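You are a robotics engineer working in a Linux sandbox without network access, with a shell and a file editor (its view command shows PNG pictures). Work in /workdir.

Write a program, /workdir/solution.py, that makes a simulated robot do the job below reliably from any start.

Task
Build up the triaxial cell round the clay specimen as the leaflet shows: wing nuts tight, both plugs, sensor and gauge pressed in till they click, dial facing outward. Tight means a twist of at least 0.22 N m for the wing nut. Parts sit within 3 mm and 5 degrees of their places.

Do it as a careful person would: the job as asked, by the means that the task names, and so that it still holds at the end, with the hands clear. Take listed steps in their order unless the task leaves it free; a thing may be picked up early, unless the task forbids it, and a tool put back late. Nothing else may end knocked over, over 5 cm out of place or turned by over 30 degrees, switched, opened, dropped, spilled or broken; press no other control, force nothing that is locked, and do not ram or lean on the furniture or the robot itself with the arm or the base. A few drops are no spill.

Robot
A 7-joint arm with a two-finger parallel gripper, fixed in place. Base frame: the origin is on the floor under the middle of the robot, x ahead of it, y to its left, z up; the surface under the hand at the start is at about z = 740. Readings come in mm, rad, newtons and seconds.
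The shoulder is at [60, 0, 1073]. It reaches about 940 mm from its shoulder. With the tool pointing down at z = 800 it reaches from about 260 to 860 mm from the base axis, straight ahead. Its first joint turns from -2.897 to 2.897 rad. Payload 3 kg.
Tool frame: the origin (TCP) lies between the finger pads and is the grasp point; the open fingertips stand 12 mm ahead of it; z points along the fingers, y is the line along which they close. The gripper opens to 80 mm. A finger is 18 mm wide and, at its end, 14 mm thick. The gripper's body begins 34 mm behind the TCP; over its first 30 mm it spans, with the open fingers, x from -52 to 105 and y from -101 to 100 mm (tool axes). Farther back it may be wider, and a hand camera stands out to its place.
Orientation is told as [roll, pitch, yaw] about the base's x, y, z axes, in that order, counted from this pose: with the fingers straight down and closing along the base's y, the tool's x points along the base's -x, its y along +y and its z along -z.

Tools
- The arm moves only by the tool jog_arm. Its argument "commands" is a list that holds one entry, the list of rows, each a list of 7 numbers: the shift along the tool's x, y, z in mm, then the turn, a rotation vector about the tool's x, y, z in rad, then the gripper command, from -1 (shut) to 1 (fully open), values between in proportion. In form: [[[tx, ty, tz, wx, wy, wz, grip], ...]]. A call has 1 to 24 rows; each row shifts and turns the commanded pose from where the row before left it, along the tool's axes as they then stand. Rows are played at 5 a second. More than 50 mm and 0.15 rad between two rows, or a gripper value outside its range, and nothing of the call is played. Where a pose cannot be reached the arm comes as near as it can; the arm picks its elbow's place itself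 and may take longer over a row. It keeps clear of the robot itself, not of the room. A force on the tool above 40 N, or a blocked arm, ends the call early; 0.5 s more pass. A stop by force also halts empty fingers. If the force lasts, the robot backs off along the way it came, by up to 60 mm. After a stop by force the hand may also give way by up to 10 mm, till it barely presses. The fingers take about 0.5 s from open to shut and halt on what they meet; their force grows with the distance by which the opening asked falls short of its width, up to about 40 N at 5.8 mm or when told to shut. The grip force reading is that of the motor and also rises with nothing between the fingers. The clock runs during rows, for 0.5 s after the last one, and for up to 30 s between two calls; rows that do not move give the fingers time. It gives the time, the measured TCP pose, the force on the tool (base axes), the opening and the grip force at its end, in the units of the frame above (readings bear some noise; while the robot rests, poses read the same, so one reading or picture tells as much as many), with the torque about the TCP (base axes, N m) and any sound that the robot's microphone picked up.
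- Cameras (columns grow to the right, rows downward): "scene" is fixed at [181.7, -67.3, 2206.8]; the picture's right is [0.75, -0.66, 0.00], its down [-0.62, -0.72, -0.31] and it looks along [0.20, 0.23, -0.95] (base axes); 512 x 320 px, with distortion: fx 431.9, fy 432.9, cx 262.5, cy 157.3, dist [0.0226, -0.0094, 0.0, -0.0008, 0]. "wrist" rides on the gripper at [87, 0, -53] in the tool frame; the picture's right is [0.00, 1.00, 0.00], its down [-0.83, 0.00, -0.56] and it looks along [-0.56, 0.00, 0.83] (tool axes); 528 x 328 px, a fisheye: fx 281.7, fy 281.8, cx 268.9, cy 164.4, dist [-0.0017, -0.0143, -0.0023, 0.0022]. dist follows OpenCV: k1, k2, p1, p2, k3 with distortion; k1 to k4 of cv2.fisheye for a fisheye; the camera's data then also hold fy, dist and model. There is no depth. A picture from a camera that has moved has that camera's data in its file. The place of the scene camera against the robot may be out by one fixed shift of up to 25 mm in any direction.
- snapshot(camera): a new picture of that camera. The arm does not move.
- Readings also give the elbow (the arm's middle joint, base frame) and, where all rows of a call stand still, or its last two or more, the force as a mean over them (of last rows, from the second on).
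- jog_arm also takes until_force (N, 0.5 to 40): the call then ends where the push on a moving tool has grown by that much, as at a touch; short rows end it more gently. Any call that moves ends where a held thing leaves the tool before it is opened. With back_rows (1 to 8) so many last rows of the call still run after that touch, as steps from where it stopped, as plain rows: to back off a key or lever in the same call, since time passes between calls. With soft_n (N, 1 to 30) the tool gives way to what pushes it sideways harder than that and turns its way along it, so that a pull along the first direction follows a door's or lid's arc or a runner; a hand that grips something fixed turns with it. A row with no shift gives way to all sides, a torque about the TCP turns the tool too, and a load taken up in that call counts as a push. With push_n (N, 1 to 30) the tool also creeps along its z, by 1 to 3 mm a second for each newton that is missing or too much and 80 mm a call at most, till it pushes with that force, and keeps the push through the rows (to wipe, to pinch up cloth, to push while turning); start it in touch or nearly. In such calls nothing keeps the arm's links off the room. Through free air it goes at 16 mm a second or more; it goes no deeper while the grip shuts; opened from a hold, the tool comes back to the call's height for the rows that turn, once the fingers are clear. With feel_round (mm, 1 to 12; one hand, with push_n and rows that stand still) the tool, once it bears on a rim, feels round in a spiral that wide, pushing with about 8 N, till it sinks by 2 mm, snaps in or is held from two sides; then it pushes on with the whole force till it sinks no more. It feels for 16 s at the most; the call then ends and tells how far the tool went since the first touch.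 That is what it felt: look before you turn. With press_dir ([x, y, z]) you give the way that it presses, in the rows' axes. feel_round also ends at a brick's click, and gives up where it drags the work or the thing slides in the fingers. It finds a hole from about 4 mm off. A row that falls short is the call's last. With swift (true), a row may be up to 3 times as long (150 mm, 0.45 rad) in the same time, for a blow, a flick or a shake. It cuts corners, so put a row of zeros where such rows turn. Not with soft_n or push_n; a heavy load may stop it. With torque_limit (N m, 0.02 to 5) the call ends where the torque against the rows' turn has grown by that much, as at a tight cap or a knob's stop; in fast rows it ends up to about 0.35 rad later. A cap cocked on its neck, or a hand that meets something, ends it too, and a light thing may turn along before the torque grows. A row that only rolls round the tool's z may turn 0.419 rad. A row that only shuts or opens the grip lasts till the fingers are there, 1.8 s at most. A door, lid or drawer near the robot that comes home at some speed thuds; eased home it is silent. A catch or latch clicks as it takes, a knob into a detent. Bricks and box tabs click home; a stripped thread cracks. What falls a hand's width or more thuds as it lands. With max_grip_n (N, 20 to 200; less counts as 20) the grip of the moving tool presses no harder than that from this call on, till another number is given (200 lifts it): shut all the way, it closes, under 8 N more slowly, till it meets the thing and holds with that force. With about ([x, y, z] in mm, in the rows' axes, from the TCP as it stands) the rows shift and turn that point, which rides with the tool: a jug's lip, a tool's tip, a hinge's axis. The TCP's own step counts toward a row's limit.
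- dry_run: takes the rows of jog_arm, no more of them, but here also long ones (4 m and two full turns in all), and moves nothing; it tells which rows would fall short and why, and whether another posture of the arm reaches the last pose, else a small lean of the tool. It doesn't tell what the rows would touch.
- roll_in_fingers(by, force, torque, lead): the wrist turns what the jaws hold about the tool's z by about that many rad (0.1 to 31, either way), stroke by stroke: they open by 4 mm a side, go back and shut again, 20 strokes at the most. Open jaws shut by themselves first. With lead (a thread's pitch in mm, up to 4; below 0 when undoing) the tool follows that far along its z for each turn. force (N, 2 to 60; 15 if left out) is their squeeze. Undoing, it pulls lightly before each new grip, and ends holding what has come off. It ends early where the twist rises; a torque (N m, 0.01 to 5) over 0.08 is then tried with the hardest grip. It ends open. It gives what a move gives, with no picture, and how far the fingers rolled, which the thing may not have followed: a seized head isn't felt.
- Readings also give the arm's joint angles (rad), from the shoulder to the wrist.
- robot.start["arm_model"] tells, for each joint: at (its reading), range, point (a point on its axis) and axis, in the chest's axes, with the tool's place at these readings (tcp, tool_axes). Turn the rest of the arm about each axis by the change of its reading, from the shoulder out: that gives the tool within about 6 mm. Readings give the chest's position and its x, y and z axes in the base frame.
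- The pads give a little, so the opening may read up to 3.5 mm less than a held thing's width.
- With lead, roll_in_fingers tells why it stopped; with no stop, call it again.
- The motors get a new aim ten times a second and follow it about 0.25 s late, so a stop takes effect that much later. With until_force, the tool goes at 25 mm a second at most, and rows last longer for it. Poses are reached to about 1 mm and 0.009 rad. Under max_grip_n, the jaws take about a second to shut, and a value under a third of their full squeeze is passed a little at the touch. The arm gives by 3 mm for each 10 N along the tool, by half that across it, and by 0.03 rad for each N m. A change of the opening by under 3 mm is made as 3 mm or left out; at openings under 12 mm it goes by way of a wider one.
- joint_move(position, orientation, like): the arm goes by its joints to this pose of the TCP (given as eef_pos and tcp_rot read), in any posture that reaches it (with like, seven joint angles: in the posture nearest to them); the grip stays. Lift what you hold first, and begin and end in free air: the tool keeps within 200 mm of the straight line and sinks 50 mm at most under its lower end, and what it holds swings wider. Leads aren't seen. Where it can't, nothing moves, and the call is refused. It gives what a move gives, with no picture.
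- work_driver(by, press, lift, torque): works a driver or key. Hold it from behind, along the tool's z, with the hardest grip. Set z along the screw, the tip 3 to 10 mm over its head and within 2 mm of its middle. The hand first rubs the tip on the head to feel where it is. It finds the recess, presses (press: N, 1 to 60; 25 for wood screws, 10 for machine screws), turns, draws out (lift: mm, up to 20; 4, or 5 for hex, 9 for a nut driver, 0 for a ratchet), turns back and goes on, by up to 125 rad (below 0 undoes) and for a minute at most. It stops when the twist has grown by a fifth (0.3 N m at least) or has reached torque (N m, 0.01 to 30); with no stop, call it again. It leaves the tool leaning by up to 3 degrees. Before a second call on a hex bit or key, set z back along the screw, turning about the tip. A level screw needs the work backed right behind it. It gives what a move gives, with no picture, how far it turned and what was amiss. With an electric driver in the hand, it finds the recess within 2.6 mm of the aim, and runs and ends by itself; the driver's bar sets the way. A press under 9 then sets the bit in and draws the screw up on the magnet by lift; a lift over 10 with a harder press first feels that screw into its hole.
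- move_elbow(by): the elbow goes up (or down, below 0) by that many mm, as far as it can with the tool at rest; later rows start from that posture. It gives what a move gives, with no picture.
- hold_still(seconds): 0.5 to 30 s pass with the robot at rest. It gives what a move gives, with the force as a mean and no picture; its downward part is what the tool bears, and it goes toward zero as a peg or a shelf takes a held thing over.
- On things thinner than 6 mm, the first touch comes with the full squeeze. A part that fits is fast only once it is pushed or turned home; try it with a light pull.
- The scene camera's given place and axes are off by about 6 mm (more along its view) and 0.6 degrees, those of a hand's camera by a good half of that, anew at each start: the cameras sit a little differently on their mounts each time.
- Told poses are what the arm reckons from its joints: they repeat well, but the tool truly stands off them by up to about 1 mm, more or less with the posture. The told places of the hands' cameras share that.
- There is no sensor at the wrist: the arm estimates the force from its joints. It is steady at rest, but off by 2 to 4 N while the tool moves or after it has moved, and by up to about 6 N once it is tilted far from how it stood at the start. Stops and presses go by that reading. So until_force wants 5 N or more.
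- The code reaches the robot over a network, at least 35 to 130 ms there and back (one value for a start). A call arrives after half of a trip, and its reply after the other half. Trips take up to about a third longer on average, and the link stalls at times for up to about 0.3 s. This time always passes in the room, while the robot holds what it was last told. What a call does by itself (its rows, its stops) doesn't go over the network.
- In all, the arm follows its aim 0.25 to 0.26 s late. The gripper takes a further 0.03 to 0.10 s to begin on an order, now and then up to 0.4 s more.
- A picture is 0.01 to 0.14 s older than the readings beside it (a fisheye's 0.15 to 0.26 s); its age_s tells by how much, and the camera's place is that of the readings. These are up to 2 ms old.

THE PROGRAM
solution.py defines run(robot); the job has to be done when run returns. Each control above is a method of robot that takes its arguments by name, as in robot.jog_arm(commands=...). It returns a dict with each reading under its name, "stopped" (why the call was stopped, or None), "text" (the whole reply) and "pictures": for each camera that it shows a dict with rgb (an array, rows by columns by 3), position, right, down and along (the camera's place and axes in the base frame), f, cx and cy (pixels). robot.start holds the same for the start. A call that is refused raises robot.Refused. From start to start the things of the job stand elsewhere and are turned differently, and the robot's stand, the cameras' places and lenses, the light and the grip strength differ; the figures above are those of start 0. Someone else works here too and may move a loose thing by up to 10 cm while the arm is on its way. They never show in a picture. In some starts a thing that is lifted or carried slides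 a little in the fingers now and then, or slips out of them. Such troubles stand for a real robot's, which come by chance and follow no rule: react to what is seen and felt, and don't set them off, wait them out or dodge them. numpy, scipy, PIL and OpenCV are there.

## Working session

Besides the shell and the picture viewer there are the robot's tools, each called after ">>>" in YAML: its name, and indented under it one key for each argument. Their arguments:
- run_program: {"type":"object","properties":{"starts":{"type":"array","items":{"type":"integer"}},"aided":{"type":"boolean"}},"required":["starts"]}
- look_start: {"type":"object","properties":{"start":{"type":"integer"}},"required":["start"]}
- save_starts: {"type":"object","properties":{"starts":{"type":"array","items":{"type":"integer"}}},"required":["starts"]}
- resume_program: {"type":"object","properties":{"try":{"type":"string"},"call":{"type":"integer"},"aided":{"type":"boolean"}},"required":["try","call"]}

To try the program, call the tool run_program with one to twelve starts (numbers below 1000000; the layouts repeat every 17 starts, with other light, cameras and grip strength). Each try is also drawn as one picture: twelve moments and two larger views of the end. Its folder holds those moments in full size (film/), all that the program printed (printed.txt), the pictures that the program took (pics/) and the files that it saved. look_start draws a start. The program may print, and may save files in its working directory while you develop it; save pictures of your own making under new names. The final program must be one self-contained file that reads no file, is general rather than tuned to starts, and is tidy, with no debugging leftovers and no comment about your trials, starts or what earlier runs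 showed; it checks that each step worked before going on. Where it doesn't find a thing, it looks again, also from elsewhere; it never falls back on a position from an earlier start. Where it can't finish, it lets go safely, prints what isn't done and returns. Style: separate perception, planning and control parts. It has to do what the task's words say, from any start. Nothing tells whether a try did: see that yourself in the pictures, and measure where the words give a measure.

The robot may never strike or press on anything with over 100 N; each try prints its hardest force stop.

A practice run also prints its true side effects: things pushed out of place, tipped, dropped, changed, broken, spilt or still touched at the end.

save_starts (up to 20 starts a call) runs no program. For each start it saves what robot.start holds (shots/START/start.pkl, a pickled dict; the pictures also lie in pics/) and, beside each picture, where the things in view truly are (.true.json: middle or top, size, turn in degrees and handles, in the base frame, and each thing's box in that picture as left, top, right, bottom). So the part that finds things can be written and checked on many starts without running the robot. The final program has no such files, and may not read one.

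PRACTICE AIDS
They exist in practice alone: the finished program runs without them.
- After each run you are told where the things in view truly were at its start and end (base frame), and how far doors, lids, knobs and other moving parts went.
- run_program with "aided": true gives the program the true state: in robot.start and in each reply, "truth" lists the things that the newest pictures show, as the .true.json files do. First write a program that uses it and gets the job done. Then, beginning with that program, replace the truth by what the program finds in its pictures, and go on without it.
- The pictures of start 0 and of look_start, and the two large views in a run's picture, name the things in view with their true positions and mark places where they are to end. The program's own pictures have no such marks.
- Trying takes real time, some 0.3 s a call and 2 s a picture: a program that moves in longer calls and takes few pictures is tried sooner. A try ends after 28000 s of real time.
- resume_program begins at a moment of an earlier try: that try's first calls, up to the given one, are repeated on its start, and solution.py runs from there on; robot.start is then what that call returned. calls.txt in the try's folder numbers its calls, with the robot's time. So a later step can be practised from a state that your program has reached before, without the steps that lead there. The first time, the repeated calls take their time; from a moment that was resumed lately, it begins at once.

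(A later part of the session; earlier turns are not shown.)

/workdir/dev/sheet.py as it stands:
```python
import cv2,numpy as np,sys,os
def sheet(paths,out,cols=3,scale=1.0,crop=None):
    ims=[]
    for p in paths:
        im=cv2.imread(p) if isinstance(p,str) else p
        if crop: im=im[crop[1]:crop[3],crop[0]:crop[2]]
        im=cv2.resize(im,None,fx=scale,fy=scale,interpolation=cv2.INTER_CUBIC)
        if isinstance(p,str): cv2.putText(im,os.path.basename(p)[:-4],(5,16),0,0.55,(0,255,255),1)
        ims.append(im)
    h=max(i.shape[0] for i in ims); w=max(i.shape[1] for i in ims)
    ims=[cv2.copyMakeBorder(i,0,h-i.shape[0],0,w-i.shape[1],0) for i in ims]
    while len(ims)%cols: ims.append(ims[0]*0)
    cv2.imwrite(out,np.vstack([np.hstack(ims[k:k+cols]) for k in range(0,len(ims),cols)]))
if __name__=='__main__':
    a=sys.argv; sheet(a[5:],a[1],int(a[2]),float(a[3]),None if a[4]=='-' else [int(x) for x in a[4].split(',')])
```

```bash
cd /workdir; cat src/s32* src/s34* dev/lib.py
```

```text
# ============================================================================
# Perception, 2: fitting shapes to the edges in pictures
# ============================================================================

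# How far a thing may lie from where it was thought to be: along x, y and z in mm, then about them in rad.
ON_A_LEVEL = np.array([30.0, 30.0, 1e-3, 1e-5, 1e-5, 1.0])
ANYHOW = np.array([30.0, 30.0, 2.0, 0.3, 0.3, 1.0])
IN_A_HOLE = np.array([0.3, 0.3, 0.3, 0.3, 0.3, 0.3])
BETWEEN_THE_PADS = np.array([1.0, 0.3, 1.0, 0.002, 0.002, 0.002])


class Outline:
    """The edges of a thing, as far as they should show in a picture."""

    def __init__(self, picture, thing, others=()):
        self.picture = picture
        points, tangents = thing.shape.outline(apply(inverse(thing.pose), picture.eye))
        points, tangents = apply(thing.pose, points), tangents @ thing.pose[:3, :3].T
        pixels = picture.project(points)
        shows = picture.shows(pixels) & ~hidden(points, picture, thing, others)
        self.share = float(shows.mean()) if len(shows) else 0.0
        self.measure(points[shows], tangents[shows])

    def measure(self, points, tangents):
        self.points, self.pixels = points, self.picture.project(points)
        self.flow = self.picture.slopes(points)
        self.normals = unit(np.einsum("nij,nj->ni", self.flow, tangents))[:, ::-1] * (-1, 1)
        self.slopes = np.einsum("ni,nij->nj", self.normals, self.flow)

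    def agreement(self, pixels=None):
        """For each point, up to 1 where the picture has an edge that runs the same way."""
        return (sample(self.picture.edges(), self.pixels if pixels is None else pixels) * doubled(self.normals)).sum(-1)

    def runs(self):
        """The root of the agreement on each short run of the outline, which may lie a little off as a whole."""
        if not len(self.points):
            return np.zeros(0)
        slack = min(1.3, 0.6 / self.picture.grain(self.points[0])) * np.vstack([np.zeros(3), circle(8)])[:, None, :2]
        firsts = np.arange(0, len(self.points), 8)
        runs = np.add.reduceat(self.agreement(self.pixels + slack), firsts, axis=1) / 8
        runs = np.sign(runs) * np.sqrt(np.abs(runs))
        return runs[runs.sum(1).argmax()]

    def comb(self, shifts, blur):
        """The summed agreement for each of many small shifts of the thing, with the edges blurred by so many mm."""
        if not len(self.points):
            return np.zeros(len(shifts))
        every = slice(None, None, 1 + len(self.points) // 150)
        edges = self.picture.edges(max(1, round(2 * blur / self.picture.grain(self.points.mean(0)))) / 2)
        pixels = self.pixels[every] + np.einsum("nij,mj->mni", self.flow[every], shifts)
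        return (sample(edges, pixels) * doubled(self.normals[every])).sum(-1).mean(1) * len(self.points)

    def leverage(self, pivot):
        """How far each point moves across its edge, in pixels, for a shift of the thing and a turn about the pivot."""
        return np.c_[self.slopes, np.cross(self.points - pivot, self.slopes)]


class FingerOutline(Outline):
    """The edges of the two fingers."""

    LINES = [((8.8, 9.3, 7), (8.8, 9.3, -4)), ((8.8, 14.25, 7), (8.8, 14.25, -4)), ((8.8, 2, 9.4), (8.8, 13.2, 9.4)),
             ((9.55, 16.2, -8), (9.55, 23.4, -19)), ((9.55, 8.5, -8), (9.55, 15.6, -19)), ((6, 7.9, -6.2), (-6, 7.9, -6.2))]

    def __init__(self, picture):
        self.picture = picture
        rows = [((p + (0, picture.opening / 2, 0)) * side, unit(np.subtract(b, a)) * side)
                for side in ((1, 1, 1), (1, -1, 1)) for a, b in self.LINES for p in midpoints(a, b, 1.1)]
        points, tangents = map(np.array, zip(*rows))
        self.measure(apply(picture.tool, points), tangents @ picture.tool[:3, :3].T)


def hidden(points, picture, thing, others):
    """Which points of the thing lie behind one of the others, or behind what the hand holds."""
    eye = picture.eye
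    behind, sight = np.zeros(len(points), bool), thing.middle - eye
    for other in [*others, picture.load or thing]:
        nearest = eye + sight * np.clip((other.middle - eye) @ sight / (sight @ sight), 0, 1)
        if other is not thing and np.linalg.norm(other.middle - nearest) < other.shape.size + thing.shape.size:
            into = inverse(other.pose)
            behind |= other.shape.hides(apply(into, points), apply(into, eye))
    return behind


def robust_step(rows, offsets, weights, reach, stiffness, pull):
    """The change that best explains the offsets, when stray ones count little and a prior pulls on it."""
    change = np.zeros(len(pull))
    for _ in range(4):
        trust = 2.5 * weights / (1 + ((offsets - rows @ change) / max(0.5, reach / 3)) ** 2) ** 2
        change = np.linalg.solve(rows.T @ (rows * trust[:, None]) + stiffness, rows.T @ (trust * offsets) + stiffness @ pull)
    return change


def twist_between(A, B):
    return np.r_[B[:3, 3] - A[:3, 3], turn_vector(B[:3, :3] @ A[:3, :3].T)]


def settle(thing, pictures, others=(), spread=ON_A_LEVEL, axes=np.eye(3), reaches=(4, 3, 2, 1.5, 1.5), pivot=None):
    """Moves the thing till its outline lies on the edges in the pictures. It turns about its middle, or the pivot."""
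    into = np.kron(np.eye(2), axes.T) / spread[:, None]
    centred = frame(pivot or thing.shape.middle)
    first = thing.pose @ centred
    for reach in reaches:
        outlines = [o for o in (Outline(picture, thing, others) for picture in pictures) if len(o.points)]
        if not outlines:
            break
        offsets, weights = np.hstack([o.picture.edge_offsets(o.pixels, o.normals, reach) for o in outlines])
        now = thing.pose @ centred
        rows = np.vstack([o.leverage(now[:3, 3]) for o in outlines])
        change = robust_step(rows, offsets, weights, reach, into.T @ into, twist_between(now, first))
        thing.pose = nudged(now, change) @ inverse(centred)
    return thing


def comb(thing, pictures, others, turns, span, step, keep=1):
    """Tries the thing at all shifts within the span and at all these turns. Gives the best few, as new things."""
    steps = np.arange(-round(span / step), round(span / step) + 1) * step
    shifts = np.array([(x, y, 0) for x in steps for y in steps])
    trials, merits = [], []
    for angle in turns:
        trial = Thing(thing.kind, frame(thing.middle) @ turn_z(angle) @ frame(-thing.middle) @ thing.pose)
        outlines = [Outline(picture, trial, [other for other in others if other is not thing]) for picture in pictures]
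        weights = [1 / picture.grain(thing.middle) for picture in pictures]
        merit = np.dot(weights, [outline.comb(shifts, 0.7 * step) for outline in outlines])
        merit /= 20 + np.dot(weights, [len(outline.points) for outline in outlines])
        trial.pose = frame(shifts[merit.argmax()]) @ trial.pose
        trials.append(trial)
        merits.append(merit.max())
    merits = np.array(merits)
    peaks = np.flatnonzero(merits >= np.maximum(np.roll(merits, 1), np.roll(merits, -1)))
    return [trials[k] for k in peaks[np.argsort(-merits[peaks])][:keep]]


def coat_in(picture, thing, others):
    """The tints that the picture has where the thing's painted spots should show, and these spots' paints."""
    points, paints = thing.shape.coat(apply(inverse(thing.pose), picture.eye))
    points = apply(thing.pose, points)
    pixels = picture.project(points)
    shows = picture.shows(pixels) & ~hidden(points, picture, thing, others)
    return picture.tints_at(pixels[shows]), paints[shows]


class Evidence:
    """How well pictures bear out a thing's edges and its paints, each from 0 to 1, and how much of it they show.

    Faint edges all round count for more than one strong edge.
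    """

    def __init__(self, thing, pictures, others=()):
        outlines = [Outline(picture, thing, others) for picture in pictures]
        self.seen, self.edges, self.paint = sum(outline.share for outline in outlines), 0.0, 0.0
        if self.seen > 0.1:
            runs = [outline.runs() for outline in outlines]
            weights = np.repeat([1 / picture.grain(thing.middle) for picture in pictures], list(map(len, runs)))
            self.edges = max(0.0, float(np.average(np.concatenate(runs), weights=weights))) ** 2
            tints, paints = map(np.concatenate, zip(*(coat_in(picture, thing, others) for picture in pictures)))
            weights = {paint: (paints == paint).sum() ** 0.25 for paint in set(paints)}
            self.paint = sum(weight * float(likeness(tints[paints == paint], paint).mean())
                             for paint, weight in weights.items()) / (1e-6 + sum(weights.values()))

    @property
    def merit(self):
        return self.edges * (0.4 + 0.6 * self.paint) * min(1.0, self.seen / 1.5)


def overlap(a, b):
    """How deep two things would reach into each other."""
    if np.linalg.norm(a.middle - b.middle) > a.shape.size + b.shape.size:
        return -math.inf
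    if a.kind == b.kind and np.linalg.norm(a.middle - b.middle) < 0.7 * a.shape.size:
        return a.shape.size
    small, large = sorted((a, b), key=lambda thing: thing.shape.size)
    return -float(large.shape.distance(apply(inverse(large.pose) @ small.pose, small.shape.skin)).min())


def sunk(thing, others):
    """How deep a thing would reach into the bench or into one of the others. Below 0 it would float."""
    return max([TABLE_Z - thing.bottom] + [overlap(thing, other) for other in others])


def tilted(thing, pictures, others, fallen=False):
    """The thing as it would be if it leaned on something, where the pictures clearly bear that out; else the thing."""
    others = [other for other in others if other is not thing]
    best, merit = thing, 1.15 * Evidence(thing, pictures, others).merit
    poses = [thing.pose @ turn_z(roll) for roll in (-0.35, 0.0, 0.35) if not roll or thing.kind in ("nut", "gauge")]
    poses += [frame(thing.middle) @ turn(0.25 * axis) @ frame(-thing.middle) @ thing.pose for axis in circle(6 * fallen)]
    for pose in poses:
        trial = Thing(thing.kind, pose)
        trial.pose = raised(pose, thing.bottom - trial.bottom)
        for _ in range(3 * fallen):
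            trial.pose = raised(trial.pose, sunk(trial, others))
        trial = comb(trial, pictures[:3], others, (-0.25, 0.0, 0.25), 6, 1.5)[0]
        evidence = Evidence(settle(trial, pictures, others, ANYHOW, reaches=(4, 4, 3, 3, 2, 1.5)), pictures, others)
        tilt = angle_between(trial.pose[2, :3], thing.pose[2, :3])
        if evidence.merit > merit and abs(sunk(trial, others)) < 2.5 and tilt > (0.2 if thing.kind == "nut" else 0.13):
            best, merit = trial, evidence.merit
    return best


def cocked(thing, pictures, others):
    """A thing that stands in the rack, as it would be if it leaned in its hole."""
    def rough_merit(trial):
        outlines = [Outline(picture, trial, others) for picture in pictures[-2:]]
        return sum(outline.comb(np.zeros((1, 3)), 1.5)[0] / (20 + len(outline.points)) for outline in outlines)
    mouth = (0, 0, RACKED[thing.kind][1])
    leans = np.vstack([0.06 * k * circle(6 * k) for k in range(1, 6)])
    trials = [Thing(thing.kind, thing.pose @ frame(mouth) @ turn(lean) @ inverse(frame(mouth))) for lean in leans]
    return settle(max(trials, key=rough_merit), pictures, others, IN_A_HOLE, pivot=mouth)


def swivelled(gauge, picture):
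    """The pads do not fix how a gauge is turned about the middle of its round case, but its stem shows that."""
    def stem_merit(trial):
        outline = Outline(picture, trial)
        return outline.agreement()[apply(inverse(trial.pose), outline.points)[:, 2] < 26].sum() if len(outline.points) else 0
    trials = [Thing(gauge.kind, gauge.pose @ DIAL @ turn_y(angle) @ inverse(DIAL)) for angle in np.linspace(-0.4, 0.4, 81)]
    merits = np.convolve(list(map(stem_merit, trials)), (0.25, 0.5, 0.25), "same")
    return trials[merits.argmax()] if merits.max() > max(13, 1.1 * merits[40] + 3) else gauge


def fit_load(picture, taken):
    """How the part lies that was taken with this tool pose. It counts as moved only where that clearly shows.

    A part slides the way that it hangs or has hung. A nut may also swing between the pads.
    """
    expected, tool, picture.load = picture.load, picture.tool, None
    swings = expected.kind == "nut"
    downs = unit(np.array([UP, -tool[2, :3], -taken[2, :3], -tool[2, :3] - taken[2, :3]]) * (1, 0, 1))
    slides = np.mgrid[-8:8.1:0.8, 0:1, -6:10:0.8].T if swings else np.arange(0, 10, 0.4)[:, None, None] * downs
    slides, combed = slides.reshape(-1, 3) @ tool[:3, :3].T, []
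    for angle in np.linspace(-0.63, 0.63, 19) if swings else [0.0]:
        pose = tool @ turn_y(angle) @ inverse(tool) @ expected.pose
        outline = Outline(picture, Thing(expected.kind, pose))
        merits = outline.comb(slides, 0.6) / (20 + len(outline.points)) / (1 + (slides ** 2).sum(1) / 300)
        combed.append((merits.max(), frame(slides[merits.argmax()]) @ pose))
    poses = [expected.pose] + [pose for _, pose in sorted(combed, key=lambda pair: -pair[0])[:5]]
    spread = BETWEEN_THE_PADS * (1, 1, 1, 1, 1 + 50 * swings, 1)
    trials = [settle(Thing(expected.kind, pose), [picture], (), spread, tool[:3, :3], (3, 2, 1.5)) for pose in poses]
    merits = [1.5 * Evidence(trial, [picture]).merit for trial in trials]
    k = int(np.argmax([merits[0] * (1.3 if swings else 1.15)] + merits[1:]))
    best = trials[k] if swings else Thing(expected.kind, poses[k])
    moved = np.linalg.norm(np.subtract(*(picture.project(apply(t.pose, best.shape.skin)) for t in (best, expected))), axis=1)
    clear = merits[k] > (0.25 if swings else 0.12) and np.percentile(moved, 80) > 3.5 and best.kind != "ball"
    load = best if clear else expected
    picture.load = swivelled(load, picture) if load.kind == "gauge" else load
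    return picture.load


def best_views(thing, pictures, count=4):
    """The pictures that show the thing largest and most from above."""
    def worth(picture):
        sight = picture.eye - thing.middle
        corners = apply(thing.pose, thing.shape.skin[::len(thing.shape.skin) // 12])
        return picture.shows(picture.project(corners)).mean() * sight[2] / (sight @ sight)
    return [picture for picture in sorted(pictures, key=worth)[:-count - 1:-1] if worth(picture) > 0]


def align_fingers(camera, pictures):
    """A first correction of the camera's seat: the shift that lays the fingers' outlines on their edges."""
    shifts = np.mgrid[-12:12.1:0.75, -12:12.1:0.75, -14:14.1:2].reshape(3, -1).T
    merit = -0.001 * (shifts ** 2).sum(1)
    for picture in pictures:
        outline = FingerOutline(picture)
        seen = camera.pixels(apply(inverse(picture.pose), outline.points) - shifts[:, None])
        merit += outline.agreement(seen).mean(1)
    camera.mount = camera.mount @ frame(shifts[merit.argmax()])


def calibrate(camera, finger_pictures, sightings, things, reaches=(4, 3, 2, 1.5, 1.5)):
    """Finds the camera's seat on the hand, together with the places of things seen in several pictures."""
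< truncated lines 270-333 >
...linalg.norm(plan.places - centre[:2], axis=-1) < reach), []
        allowed &= np.linalg.norm(plan.places, axis=-1) > 270
        places, merits = plan.places[allowed], np.array([self.merit(plan, yaw)[allowed] for yaw in self.headings])
        best = merits.max(0)
        least = max(0.03, 0.3 * best.max(initial=0))
        while len(things) < count and best.max(initial=0) > least:
            k = best.argmax()
            things.append(Thing(self.kind, shift(*places[k], TABLE_Z) @ turn_z(self.headings[merits[:, k].argmax()]) @ self.pose))
            best[np.linalg.norm(places - places[k], axis=1) < self.size + 4] = -1
        return things


LEVEL = np.eye(4)
WORK_AREA = (-100, -1000), (1150, 1000)
RESTS = [Rest("base", LEVEL, 22, 60, 5, 4.5), Rest("leaflet", LEVEL, 6, 72, 7, 7.0), Rest("head", LEVEL, 22, 7, 48, 4.5),
         Rest("tray", LEVEL, 6, 48, 5, 4.5), Rest("rack", LEVEL, 22, 60, 5, 4.5),
         Rest("ring", shift(z=RAIL_TOP), 22), Rest("ring", LEVEL, 6), Rest("disc", shift(z=RAIL_TOP), 22), Rest("disc", LEVEL, 6),
         Rest("wall", LEVEL, WALL_HEIGHT), Rest("wall", LEVEL, 0), Rest("specimen", LEVEL, 75), Rest("cap", LEVEL, 22),
         Rest("gauge", lying(11), 22, 12, 30), Rest("gauge", lying(11, math.pi), 22, 12, 30), Rest("holder", LEVEL, 12),
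         Rest("sensor", lying(11), 12, 7, 24), Rest("red plug", lying(9.5), 12, 3, 18), Rest("vent plug", lying(8), 12, 3, 18),
         Rest("nut", lying(9.5), 12, 16, 24), Rest("nut", shift(z=14.1) @ turn_x(2.09), 12, 16, 24),
         Rest("nut", LEVEL, 12, 7, 14), Rest("ram", LEVEL, 75)]
FALLEN = [Rest("specimen", lying(18.9), 22, 12, 24), Rest("cap", lying(18.9), 22, 12, 24),
          Rest("ram", shift(z=5.6) @ turn_x(math.pi / 2 - 0.088), 12, 16, 30)]


class Plan:
    """Pictures laid together as a view from above, which is true for whatever lies at one height."""

    def __init__(self, pictures, known, window, level, cell):
        self.corner, self.cell = np.array(window[0], float), cell
        columns, rows = 8 * np.ceil(np.subtract(window[1], window[0]) / (8 * cell)).astype(int)
        coarse = np.mgrid[-4.5:rows + 8:8, -4.5:columns + 8:8][::-1].transpose(1, 2, 0) * cell + self.corner
        coarse = np.dstack([coarse, np.full(coarse.shape[:2], TABLE_Z + level)])
        sums = np.zeros((rows, columns, 7), np.float32)
        for picture in pictures:
            sight, pixels = picture.eye - coarse, picture.project(coarse)
            worth = np.maximum(sight[..., 2], 0) ** 4 / (sight ** 2).sum(-1) ** 3 * 300 ** 2
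            left, top, wide, high = cv2.boundingRect((picture.shows(pixels) & (worth > 0.03)).astype(np.uint8))
            if not wide:
                continue
            left, top, right, bottom = max(left - 2, 0), max(top - 2, 0), left + wide + 2, top + high + 2
            spread = np.dstack([pixels, worth])[top:bottom, left:right].astype(np.float32)
            x, y, worth = cv2.split(cv2.resize(spread, None, fx=8, fy=8)[8:-8, 8:-8])
            worth *= cv2.remap(uncovered(picture, known, level), x, y, cv2.INTER_NEAREST)
            tones, standout = (cv2.remap(image, x, y, cv2.INTER_LINEAR, borderMode=cv2.BORDER_REPLICATE)
                               for image in (picture.tones, picture.standout))
            layers = cv2.merge([edge_field(tones, picture.floor * 1.2), tones, standout.astype(np.float32), np.ones_like(worth)])
            sums[8 * top:8 * top + len(x), 8 * left:8 * left + x.shape[1]] += layers * worth[..., None]
        self.seen = sums[..., 6] > 0.03
        self.places = np.dstack(np.meshgrid(*(np.float32(low + cell * np.arange(count)) for low, count in zip(self.corner, (columns, rows)))))
        means = np.divide(sums, np.maximum(sums[..., 6:], 0.03), out=sums)
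        self.edges = cv2.split(cv2.GaussianBlur(means[..., :2], (0, 0), 0.6))
        self.busy = cv2.magnitude(*self.edges)
        self.tints, self.paints = pictures[0].camera.tints(means[..., 2:5], means[..., 5]), {}

    def painted(self, paint):
        if paint not in self.paints:
            self.paints[paint] = (likeness(self.tints, paint) * self.seen).astype(np.float32)
        return self.paints[paint]


def uncovered(picture, things, level):
    """Which pixels show neither the hand nor one of these things, where it would hide what lies at this level."""
    covered = np.zeros_like(picture.free)
    for thing in things:
        for lump in thing.shape.lumps:
            points = apply(thing.pose, lump)
            seen = apply(inverse(picture.pose), points[points[:, 2] > TABLE_Z + level - 30])
            seen = seen[seen[:, 2] > 0.2 * np.linalg.norm(seen, axis=1)]
            if len(seen) > 2:
                pixels = np.rint(picture.camera.pixels(seen)).astype(np.int32)
                cv2.fillConvexPoly(covered, cv2.convexHull(pixels), 1)
    return picture.free & (1 - cv2.dilate(covered, np.ones((5, 5), np.uint8)))


def outside(things, places):
    """How far the places lie outside the part of the bench that the things take up."""
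    if len(things) < 4:
        return np.zeros(places.shape[:-1])
    points = np.vstack([apply(thing.pose, thing.shape.skin) for thing in things])
    sides = ConvexHull(points[points[:, 2] < TABLE_Z + 25, :2]).equations
    return functools.reduce(np.maximum, (places[..., :2] @ side[:2] + side[2] for side in sides))


def window_round(centre, reach):
    return np.maximum(centre[:2] - reach, WORK_AREA[0]), np.minimum(centre[:2] + reach, WORK_AREA[1])


def search_ball(pictures, known, centre, reach, floor=0.0):
    """The polished ball has no outline to speak of. It shows as a small, sharp glint with little round it."""
    found, cell = [], 0.7 if reach < 50 else 1.5
    plan = Plan(pictures, known, window_round(centre, reach + 25), floor + 9.7, cell)

    def mean(layer, radius, hole=0.0):
        kernel = disk(radius / cell).astype(np.float32)
        if hole:
            kernel -= np.pad(disk(hole / cell), (len(kernel) - len(disk(hole / cell))) // 2)
        return cv2.filter2D(layer.astype(np.float32), -1, kernel / kernel.sum())

    glint = plan.painted("steel") * np.clip(plan.tints[..., 1] / 0.1 + 1.5, 0, 1)
    core = mean(glint, 4.6)
    roundness = mean(plan.busy, 7) - np.hypot(*(mean(layer, 7) for layer in plan.edges))
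    merit = np.sqrt(np.maximum(core * roundness, 0)) * np.exp(-2 * mean(plan.busy, 14, 10)) * mean(plan.seen, 11) ** 3
    merit *= np.linalg.norm(plan.places - centre[:2], axis=-1) < reach
    merit /= 1 + (np.maximum(outside(known, plan.places), 0) / 180) ** 2
    while len(found) < 3 and merit.max() > 0.05:
        near = np.linalg.norm(plan.places - plan.places[np.unravel_index(merit.argmax(), merit.shape)], axis=-1)
        place = np.average(plan.places[near < 6], axis=0, weights=np.maximum(core[near < 6] - 0.7 * core[near < 6].max(), 0))
        found.append((float(merit.max()), Thing("ball", shift(*place, TABLE_Z + floor + 7))))
        merit[near < 20] = 0
    return found


def refined(rest, rough, pictures, known):
    """The poses near a rough one in which the thing fits the pictures best, with their merits."""
    views, span = best_views(rough, pictures), 4 + min(0.8 * rest.size, 18) * (len(rest.turns) > 1)
    if not views:
        return
    for thing in comb(rough, views[:3], known, rest.turns, span, 0.5 + 0.55 * rest.cell, 1 + len(rest.turns) // 12):
        if len(rest.turns) > 1:
            thing = comb(thing, views[:3], known, np.diff(rest.turns[:2]) * np.linspace(-0.7, 0.7, 5), 3, 1)[0]
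        settle(thing, views, known, reaches=(rest.cell + 0.6, 2, 1.5))
        if all(overlap(thing, other) < 4 for other in known):
            yield Evidence(thing, views, known).merit, thing


def search(kinds, pictures, known, centre, reach, floor=0.0, rests=RESTS):
    """Everything within reach of the centre that may be of one of these kinds, with its merit, the likeliest first.

    The floor is the height over the bench of what the things rest on.
    """
    if not pictures:
        return []
    if kinds == ["ball"]:
        return search_ball(pictures, known, centre, reach, floor)
    found, window = [], window_round(centre, reach + max(SHAPES[kind].size for kind in kinds))
    rests = [rest for rest in rests if rest.kind in kinds]
    for level, cell in {(rest.level, rest.cell) for rest in rests}:
        plan = Plan(pictures, known, window, floor + level, cell)
        for rest in (rest for rest in rests if (rest.level, rest.cell) == (level, cell)):
            for rough in rest.candidates(plan, centre, reach, 2 + 3 * kinds.count(rest.kind) + 4 * (len(rest.turns) < 9)):
                found += refined(rest, Thing(rest.kind, raised(rough.pose, floor)), pictures, known)
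        del plan
    return sorted(found, key=lambda pair: -pair[0])
import glob,pickle,sys,time,os
for f in sorted(glob.glob('/workdir/src/s*.py')): exec(compile(open(f).read(),f,'exec'))
sys.path.insert(0,'/workdir/dev')
from sheet import sheet
np.set_printoptions(precision=2,suppress=True,linewidth=170)
def survey_of(n):
    shots,truth,start=pickle.load(open(glob.glob(f'/workdir/runs/*_start{n}/survey.pkl')[0],'rb'))
    cam=Camera(start['pictures']['wrist'],pose_of(start))
    return cam,{k:Picture(cam,d['rgb'],pose_of(l),l['width']) for k,l,d in shots},truth,start
NAMES={'cell base':'base','red sealing ring':'ring','porous disc':'disc','clay specimen':'specimen','brass loading cap':'cap','steel ball':'ball','clear cell wall':'wall','blue cell head':'head','loading ram':'ram','wing nut':'nut','yellow vent plug':'vent plug','blue pressure sensor':'sensor','pressure gauge':'gauge','red blanking plug':'red plug','ball holder':'holder','ribbed parts board':'tray'}
def true_things(truth):
    out=[]
    for t in truth:
        k=NAMES.get(t['name'])
        if k is None: continue
        c=np.array(t['centre']); y=math.radians(t['yaw']); sh=SHAPES[k]
        if t['tilt']>45: R=turn_z(y if k in('nut','gauge') else y-math.pi/2)@turn_x(math.pi/2)
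        else: R=turn_z(y)
        T=frame(c)@R@frame(-sh.middle)
        if any(o.kind==k and np.linalg.norm(o.middle-c)<5 for o in out): continue
        out.append(Thing(k,T))
    return out
STARTS=[n for n in range(51,68) if n!=64]
def crop(p,things,centre,half=30,scale=4,others=(),gain=1.3):
    c=p.project(np.array(centre)[None])[0]; M=np.array([[scale,0,scale*(half-c[0])],[0,scale,scale*(half-c[1])]])
    im=cv2.warpAffine(np.clip(p.rgb[:,:,::-1]*gain,0,255).astype(np.uint8),M,(int(2*half*scale),)*2,flags=cv2.INTER_CUBIC)
    for t in things:
        o=Outline(p,t,others)
        for u,v in o.pixels@M[:,:2].T+M[:,2]: cv2.circle(im,(int(round(u)),int(round(v))),0,(0,255,0),-1)
    return im
def label(im,s): cv2.putText(im,s,(3,12),0,0.42,(0,255,255),1); return im
def tour_of(n):
    d=pickle.load(open(sorted(glob.glob(f'/workdir/runs/*_start{n}/tour.pkl'))[-1],'rb'))
    cam=Camera(d['start']['pictures']['wrist'],pose_of(d['start'])); cam.mount,cam.grey=d['mount'],d['grey']
    b=Bench(cam); b.things=[Thing(*x) for x in d['things']]
    return b,[Picture(cam,*x) for x in d['pictures']],[Picture(cam,*x) for x in d['fingers']],d['start']
def truth_of(n):
    if n==64:
        L=[('cell base',397,402,837,-46),('red sealing ring',159,434,759,0),('porous disc',33,480,760,0),('porous disc',74,538,760,0),('clay specimen',645,231,778,0),('brass loading cap',215,289,750,0),('steel ball',327,153,747,0),('clear cell wall',272,554,812,0),('blue cell head',175,784,763,-82),('loading ram',486,299,778,0),('wing nut',609,279,749,-92),('wing nut',453,90,749,-3),('wing nut',527,107,749,-14),('wing nut',609,-49,749,-88),('yellow vent plug',361,119,748,-42),('blue pressure sensor',563,36,751,164),('pressure gauge',725,66,751,5)]
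        return true_things([dict(name=a,centre=(x,y,z),yaw=w,tilt=90*any(k in a for k in('nut','plug','sensor','gauge'))) for a,x,y,z,w in L])
    return true_things(pickle.load(open(glob.glob(f'/workdir/runs/*_start{n}/survey.pkl')[0],'rb'))[1])
def miss(t,T):
    c=[o for o in T if o.kind==t.kind]
    if not c: return None
    o=min(c,key=lambda o:np.linalg.norm((o.middle-t.middle)[:2]))
    ang=gap(o.pose,t.pose)[1] if t.kind in('head','base') else angle_between(o.pose[:3,2],t.pose[:3,2])
    return np.linalg.norm((o.middle-t.middle)[:2]),math.degrees(ang)
FAILS=[(51,'nut',821),(51,'red plug',657),(52,'nut',840),(52,'sensor',702),(53,'nut',423),(54,'gauge',733),(57,'nut',749),(58,'nut',708),(59,'nut',735),(60,'nut',567),(62,'nut',616),(62,'nut',511),(65,'nut',800),(65,'red plug',738),(65,'gauge',886),(65,'sensor',868),(66,'vent plug',659),(67,'nut',478)]
def scene(n,kind,r):
    b,P,F,start=tour_of(n); T=truth_of(n); kin=Kinematics(start)
    K=[Thing(*x) for x in pickle.load(open(f'/workdir/dev/found{n}.pkl','rb'))]
    if n in(62,66): K=[k for k in K if k.kind!='nut']+[t for t in T if t.kind=='nut']
    K=[k for k in K if k.kind!='ball']+[t for t in T if t.kind=='ball']
    b.things=K; b.footprint=[Thing(t.kind,t.pose) for t in K]
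    for seat in leaflet_seats():
        part=[t for t in b.all(seat.kind) if not t.fitted][0]
        if part.kind==kind and abs(kin.radius(part.middle)-r)<2: return b,kin,part,seat
        part.pose=seat.pose(b); part.fitted=True
def describe(t,kin):
    a,b=t.start@t.hold.pose,t.end@t.hold.pose
    tl=lambda T:round(math.degrees(math.acos(-T[2,2])))
    w={'set':'T','slide':'R'}.get(t.stand.way) if t.stand.host is None or t.stand.host.kind=='rack' else 'G'
    return f"{w}{tl(a)}/{tl(b)}"+('n' if abs(t.start_opening-t.hold.width)<9 or abs(t.end_opening-t.hold.width)<9 else '')
START0=pickle.load(open('/workdir/shots/0/start.pkl','rb'))
def look_of(run,call):
    d=pickle.load(open(glob.glob(f'/workdir/runs/{run:03d}_*/look{call:04d}.pkl')[0] if isinstance(run,int) else f'/workdir/runs/{run}/look{call:04d}.pkl','rb'))
    cam=Camera(START0['pictures']['wrist'],pose_of(START0)); cam.mount,cam.grey=d['mount'],d['grey']
    p=Picture(cam,d['rgb'],d['tool'],d['opening'],d['load'] and Thing(*d['load']))
    b=Bench(cam)
    for k,T,f in d['things']: t=Thing(k,T); t.fitted=f; b.things.append(t)
    p.truth=d['truth']
    return b,p
def grid(ims,cols,path='/workdir/dev/out.png'):
    h,w=max(i.shape[0] for i in ims),max(i.shape[1] for i in ims)
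    G=np.zeros((h*((len(ims)+cols-1)//cols),w*cols,3),np.uint8)
    for k,i in enumerate(ims): G[k//cols*h:k//cols*h+i.shape[0],k%cols*w:k%cols*w+i.shape[1]]=i
    cv2.imwrite(path,G)
def job_of(path):
    d=pickle.load(open('/workdir/runs/'+path,'rb'))
    class R: start=START0
    job=Job(R); job.arm.aim=d['aim']
    b=job.bench; vars(b.camera).update(d['cam']); vars(job.kinematics).update(d['kin']); b.traces=d['last'] or []
    for x in d['things']: t=Thing(x['kind'],x['pose']); vars(t).update(x); b.things.append(t)
    b.footprint=[Thing(*x) for x in d['foot']]
    for seat,k in zip(job.seats,d['seats']): seat.part=None if k is None else b.things[k]
    return job
```

```bash
cd /workdir; cat src/s40* src/s50*; cat dev/lg.sh; ls runs | tail -20
```

```text
# ============================================================================
# Planning, 1: the arm's kinematics and the room it needs
# ============================================================================

EASY_POSTURE = np.array([0.0, 0.15, 0.0, 2.05, 0.0, 0.95, 0.0])


def stacked(places, axes):
    poses = np.tile(np.eye(4), (len(places), 1, 1))
    poses[:, :3, 3], poses[:, :3, :3] = places, axes
    return poses


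def lifted(poses, heights):
    return stacked(poses[:, :3, 3] + np.outer(heights, UP), poses[:, :3, :3])


class Kinematics:
    """Forward and inverse kinematics, for many joint sets at once, from the model that the robot tells."""

    def __init__(self, start):
        model = start["arm_model"]
        self.low, self.high = np.array(model["range"]).T
        points = np.array(model["point"] + [model["tcp"]]) + start["chest position"]
        axes, tool = unit(model["axis"]), np.array(model["tool_axes"]).T
        for k, angle in enumerate(model["at"]):
            back = turn(-angle * axes[k])[:3, :3]
            points[k + 1:] = (points[k + 1:] - points[k]) @ back.T + points[k]
            axes[k + 1:], tool = axes[k + 1:] @ back.T, back @ tool
        self.shoulder, self.steps, self.axes = points[0], np.diff(points, axis=0), axes
        self.tool = Rotation.from_matrix(tool).as_matrix()
        self.spins = [np.cross(np.eye(3), axis) for axis in axes]

    def links(self, q):
        """For each joint its place and the axes of the link after it, and the place of the TCP."""
        place, axes = np.tile(self.shoulder, (len(q), 1)), np.eye(3)
        places, frames = [], []
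        for k, spin in enumerate(self.spins):
            sin, cos = np.sin(q[:, k])[:, None, None], np.cos(q[:, k])[:, None, None]
            axes = axes @ (np.eye(3) + sin * spin + (1 - cos) * (spin @ spin))
            places.append(place)
            frames.append(axes)
            place = place + axes @ self.steps[k]
        return places, frames, place

    def forward(self, q):
        _, frames, tcp = self.links(np.atleast_2d(q))
        return stacked(tcp, frames[-1] @ self.tool)

    def wrist_frames(self, q):
        """The frames of the forearm and of the wrist, both at the sixth joint."""
        places, frames, _ = self.links(q)
        return [stacked(places[5], frames[k]) for k in (4, 5)]

    def azimuth(self, place):
        return heading(np.asarray(place) - self.shoulder)

    def radius(self, place):
        return float(np.linalg.norm((np.asarray(place) - self.shoulder)[:2]))

    def around(self, azimuth, radius, z):
        return np.r_[self.shoulder[:2] + radius * np.array([math.cos(azimuth), math.sin(azimuth)]), z]

    def first_guesses(self, poses):
        wrist = poses[:, :3, 3] - 200 * poses[:, :3, 2] - self.shoulder
        q = np.tile(EASY_POSTURE, (len(poses), 1))
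        q[:, 0] = np.arctan2(wrist[:, 1], wrist[:, 0])
        yaw = np.arctan2(-poses[:, 1, 0] - poses[:, 0, 1], poses[:, 1, 1] - poses[:, 0, 0])
        middle = (self.low[6] + self.high[6]) / 2
        q[:, 6] = np.clip(middle + wrap(q[:, 0] - yaw - middle), self.low[6] + 0.1, self.high[6] - 0.1)
        return q

    def reach(self, poses):
        """Joint angles with the elbow up, and how much room is left: below 0 the pose is out of reach."""
        poses = np.asarray(poses)
        guesses = self.first_guesses(poses)
        q, room = guesses.copy(), np.full(len(poses), -1.0)
        near = np.linalg.norm(poses[:, :3, 3] - 207 * poses[:, :3, 2] - self.shoulder, axis=1) < 810
        for twist in (0.0, -1.4, 1.4):
            open_ = np.flatnonzero(near & (room < 0.15))
            if len(open_):
                found, left = self.solve(poses[open_], guesses[open_] + twist * np.array([0, 0, 0, 0, 1, 0, -0.8]))
                better = left > room[open_]
                q[open_[better]], room[open_[better]] = found[better], left[better]
        return q, room

    def solve(self, poses, seeds, rounds=30, elbow_pull=0.3):
        poses = np.asarray(poses)
        q = np.array(np.broadcast_to(seeds, (len(poses), 7)), float)
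        for step in range(rounds):
            places, frames, tcp = self.links(q)
            twist = Rotation.from_matrix(poses[:, :3, :3] @ np.swapaxes(frames[-1] @ self.tool, 1, 2)).as_rotvec()
            miss = np.c_[(poses[:, :3, 3] - tcp) / 400, twist]
            axes = np.stack([axes @ axis for axes, axis in zip(frames, self.axes)], 1)
            J = np.swapaxes(np.concatenate([np.cross(axes, tcp[:, None] - np.stack(places, 1)) / 400, axes], 2), 1, 2)
            wish = np.clip(self.low + 0.3 - q, 0, None) - np.clip(q - self.high + 0.3, 0, None)
            wish[:, 2] -= elbow_pull * q[:, 2]
            wish *= step < rounds - 6
            pull = np.linalg.solve(J @ np.swapaxes(J, 1, 2) + 1e-3 * np.eye(6), miss[..., None] - J @ wish[..., None])
            move = wish + (np.swapaxes(J, 1, 2) @ pull)[..., 0]
            q = np.clip(q + move / np.maximum(1, np.abs(move).max(1, keepdims=True) / 0.4), self.low, self.high)
        room = np.minimum(np.minimum(q - self.low, self.high - q).min(1) - 0.04, q[:, 3] - 0.6)
        return q, np.where(np.abs(miss).max(1) < 2e-3, room, -1.0)


class Space:
    """The bench as a map of heights, one cell a millimetre. Where the hand has room, it can also rise freely."""

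    MARGINS = (1, 2, 4, 7, 12, 20)
    EXTREMES = np.array([(110.0, 0, -70), (0, 104, -60), (0, -104, -60), (0, 0, 0), (-53, 0, -70), (0, 0, -200)])

    def __init__(self, kinematics, things, headroom=80.0, perch=0.0):
        """On its way the hand stays over the headroom, and leaves room for a perch of this height on tall things."""
        self.kinematics, self.headroom = kinematics, headroom
        points = np.vstack([apply(thing.pose, thing.shape.skin) for thing in things] + [[(500, 0, TABLE_Z)]])
        self.corner = np.floor(points[:, :2].min(0)) - 30
        cells = np.rint(points[:, :2] - self.corner).astype(int)
        heights = np.zeros(cells.max(0) + 30, np.float32)
        np.maximum.at(heights, (cells[:, 0], cells[:, 1]), (points[:, 2] - TABLE_Z).astype(np.float32))
        heights = cv2.morphologyEx(heights, cv2.MORPH_CLOSE, np.ones((5, 5), np.uint8))
        self.maps, grown = {}, 0
        for margin in self.MARGINS:
            self.maps[margin] = heights = cv2.dilate(heights, disk(margin - grown))
            grown = margin
        heights += np.float32(perch) * (heights > 100)

    def lack(self, poses, points, margin, least=0.0):
        """How far each pose must rise for its points to stand over everything within the margin of them."""
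        heights, lacks = self.maps[margin], []
        for chunk in np.array_split(np.asarray(poses, np.float32).reshape(-1, 4, 4), 1 + len(poses) // 100):
            x, y, z = np.swapaxes(chunk[:, :3, :3] @ points.T.astype(np.float32) + chunk[:, :3, 3:], 0, 1)
            rows = np.clip(x - np.float32(self.corner[0] - 0.5), 0, heights.shape[0] - 1).astype(np.intp)
            columns = np.clip(y - np.float32(self.corner[1] - 0.5), 0, heights.shape[1] - 1).astype(np.intp)
            lacks.append((np.maximum(heights[rows, columns], least) - z).max(1, initial=-np.inf) + TABLE_Z)
        return np.concatenate(lacks)

    def arm_lack(self, q):
        forearm, wrist = self.kinematics.wrist_frames(q)
        return np.maximum(self.lack(forearm, FOREARM_POINTS, 12), self.lack(wrist, WRIST_POINTS, 12))

    def crowds_robot(self, poses):
        offsets = (poses[:, :2, :3] @ self.EXTREMES.T + poses[:, :2, 3:]) - self.kinematics.shoulder[:2, None]
        return np.linalg.norm(offsets, axis=1).min(1) < 190

    def grade(self, poses, fingers):
        """From 0, where the hand would touch something, to 4, where it has ample room."""
        grades, left = np.zeros(len(poses), int), np.flatnonzero(~self.crowds_robot(poses))
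        for grade, (near, far) in enumerate(((1, 4), (2, 4), (4, 7), (7, 12)), 1):
            left = left[self.lack(poses[left], fingers, near) < 0.0]
            left = left[self.lack(poses[left], HAND_POINTS, far) < -1.5 * grade]
            grades[left] = grade
        return grades

    def travel_lack(self, poses, carried):
        """How far the poses lie under the height at which the hand travels safely, with the points that it carries."""
        return self.lack(poses, np.vstack([HAND_POINTS, carried]), 20, self.headroom) + 15

    def cruise_lack(self, poses, carried):
        return np.maximum(0, self.travel_lack(poses, carried))
# ============================================================================
# Planning, 3: ways to hold each part
# ============================================================================

CLOSING_ALONG_X = turn_z(math.pi / 2) @ FINGERS_DOWN
TIP_ROOM, HUB_TIPS, HUB_TOP = 1.0, 4.0, 12.0

# For each part: the opening on it, the height of the fingertips over its foot, and the height of its axis when it lies.
GRIPS = {"ring": (64.3, 1.2, None), "disc": (38.0, 1.0, None), "specimen": (38.0, 52.0, 19.0), "cap": (38.0, 2.8, 19.0),
         "ball": (14.0, -5.6, None), "wall": (66.3, 129.8, None), "head": (32.0, 20.8, None), "nut": (45.6, 3.0, 9.5),
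         "ram": (22.0, 56.0, 11.0), "vent plug": (16.0, 9.5, 8.0), "red plug": (19.0, 14.0, 9.5),
         "sensor": (22.0, 34.0, 11.0), "gauge": (50.0, 39.5, 11.0)}
HELD_FROM_INSIDE = {"ring": 70.0, "wall": 80.0}
GENTLE = {"specimen": 20.0, "ball": 20.0}


class Hold:
    """The tool's pose in a part's frame, and the opening that the fingers have on the part.

    Only an exact hold fixes the part well enough to put it into something.
    """

    def __init__(self, kind, pose, width, exact, cost):
        self.kind, self.pose, self.width, self.exact, self.cost = kind, pose, width, exact, cost

    def slack(self, spare):
        """The opening that leaves so much room to the part."""
        return self.width - 1.4 * spare if self.kind in HELD_FROM_INSIDE else min(80.0, self.width + spare)

    def takes(self, width):
        """Whether this reading of the opening fits the hold. The pads give a little."""
        return -4 < width - self.width < 2 if self.exact else max(4, self.width - 9) < width < self.width + 4

    def clears(self, shape):
        fingers = shape.distance(apply(self.pose, finger_points(self.slack(6))))
        return fingers.min() > 1 and shape.distance(apply(self.pose, HAND_POINTS)).min() > 3


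def tip_drop(lean):
    """How far the lowest corner of a fingertip lies under the TCP."""
    return TIP_AHEAD * abs(math.cos(lean)) + 8.8 * abs(math.sin(lean))


def pinches(kind, centre, lean, width, exact=True, cost=0.0):
    """A pinch along the x of the centre's frame, leaning from its z toward its -y, with the camera on either side."""
    return [Hold(kind, centre @ turn_x(lean) @ CLOSING_ALONG_X @ turn_z(flip), width, exact, cost) for flip in (0, math.pi)]


def standing_holds(kind):
    width, tips, _ = GRIPS[kind]
    holds = []
    for lean in np.radians((0, 8, 16, 24, 32, 40, 50)[:4 if kind in HELD_FROM_INSIDE else 7]):
        cost = 6 * lean ** 2
        if kind == "nut":
            holds += pinches(kind, shift(z=HUB_TIPS + tip_drop(lean)) @ turn_z(math.pi / 2), lean, 19.0, lean == 0, cost)
        else:
            holds += pinches(kind, shift(z=tips + tip_drop(lean)), lean, width, cost=cost)
    return holds


def over_the_bench(kind, tilt):
    """How far the TCP stays over the axis of a lying part, for the fingertips to clear the bench."""
    return max(0.0, tip_drop(tilt) + TIP_ROOM - GRIPS[kind][2])


def lying_holds(kind, rises=(0.0,)):
    """Holds across a part that lies with its -y upward."""
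    width, tips, _ = GRIPS[kind]
    holds = []
    for tilt, rise in itertools.product(np.radians((-50, -40, -30, -15, 0, 15, 30, 40, 50)), rises):
        lean, cost = math.pi / 2 + tilt, 1.0 + 2.5 * rise + abs(tilt)
        above = shift(y=-over_the_bench(kind, tilt) - rise)
        if kind == "gauge":
            for about in np.radians(range(-90, 90, 30)):
                holds += pinches(kind, above @ DIAL @ turn_y(about), lean, width, cost=cost + 3 * abs(about))
        elif kind == "nut":
            holds += pinches(kind, above @ shift(z=18), lean, width, False, cost)
        else:
            holds += pinches(kind, above @ shift(z=tips + tip_drop(lean)), lean, width, cost=cost)
    return holds


@functools.cache
def makeshift_holds(kind):
    """Rough holds from all sides of a lying part, for want of room: wherever the pads would bear against each other."""
    shape, holds = SHAPES[kind], []
    skin = cloud(shape.hull, 1.0)
    for about, tilt in itertools.product(np.radians(range(0, 180, 15)), np.radians(range(-45, 46, 15))):
        for side in np.arange(-5, 6) * max(4.0, shape.size / 6):
            centre = shift(0, -over_the_bench(kind, tilt), shape.middle[2]) @ turn_y(about) @ shift(z=side)
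            points = apply(inverse(centre @ turn_x(math.pi / 2 + tilt) @ CLOSING_ALONG_X), skin)
            narrow, met, wide = (points[(np.abs(points[:, 0]) < 9 + more) & (points[:, 2] < TIP_AHEAD + more)] for more in (-2, 0, 2))
            if len(narrow) < 50:
                continue
            low, high = met[:, 1].min(), met[:, 1].max()
            left, right = met[met[:, 1] < low + 0.3, ::2], met[met[:, 1] > high - 0.3, ::2]
            skew = np.linalg.norm(left[:, None] - right, axis=2).min() / (high - low)
            steep = np.ptp(wide[:, 1]) - np.ptp(narrow[:, 1])
            if skew < 0.4 and steep < 3.2 and 6 < high - low < 72:
                cost = 4 + 15 * skew + 2 * steep + abs(tilt) + 0.1 * abs(side)
                holds += pinches(kind, centre @ shift(-(low + high) / 2), math.pi / 2 + tilt, round(high - low), False, cost)
    return holds


def spun(holds, change, exact=True):
    return [Hold(hold.kind, change @ hold.pose, hold.width, hold.exact and exact, hold.cost) for hold in holds]


def levelled(part):
    """The pose that a lying part would have if it did not lean on anything, turned about where it is pinched."""
    up = part.pose[:3, 1] * np.sign(part.pose[2, 1])
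    pivot = frame((part.pose @ (DIAL if part.kind == "gauge" else shift(z=17.5)))[:3, 3])
    pose = pivot @ turn(unit(np.cross(up, UP)) * angle_between(up, UP)) @ inverse(pivot) @ part.pose
    floor = part.bottom if part.bottom > TABLE_Z + 4 else TABLE_Z
    return raised(pose, floor + GRIPS[part.kind][2] - pose[2, 3])


def holds_for(part):
    """The usual holds for the part and the makeshift ones, as far as only the fingers' pads meet it."""
    kind, usual, makeshift = part.kind, standing_holds(part.kind), []
    if GRIPS[kind][2]:
        usual += lying_holds(kind, (0.0, 2.5, 5.0) if part.leaning and kind == "gauge" else (0.0,))
        makeshift += [] if part.upright else makeshift_holds(kind)
    if kind in ("nut", "gauge"):
        usual, makeshift = usual + spun(usual, turn_z(math.pi)), makeshift + spun(makeshift, turn_z(math.pi))
        if part.leaning:
            level = inverse(part.pose) @ levelled(part)
            usual += spun(lying_holds(kind), level, False) + spun(lying_holds(kind), level @ turn_z(math.pi), False)
            makeshift = spun(makeshift, level)
    if kind == "head":
        usual = [hold for angle in np.radians(range(0, 360, 15)) for hold in spun(usual, turn_z(angle))]
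    return [hold for hold in usual if hold.clears(part.shape)], makeshift
# lg.sh run [from] [to] [start]: compact log (V=regex of lines to leave out)
f=$(ls -d /workdir/runs/$(printf %03d $1)_*${4:-}| head -1)/log.txt
awk -v a=${2:-0} -v b=${3:-99999} '{ if (match($0,/^\[[0-9]+\]/)) {n=substr($0,2,RLENGTH-2)+0} if (n>=a && n<=b) print }' $f | sed "s/  */ /g; s/\[ /[/g; s/'//g" | grep -v "${V:-zzzz}" | cut -c1-${W:-190} | awk '{ if ($2=="L") printf " | L%s %s%s", $3,$4,$5; else printf "\n%s", $0 } END {print ""}' | head -${N:-70}
036_start59
036_start60
036_start62
036_start63
037_start52
037_start54
037_start56
037_start57
037_start58
037_start61
037_start67
038_start1003
038_start1006
038_start1009
038_start1012
038_start52
038_start53
038_start59
038_start62
038_start65
```

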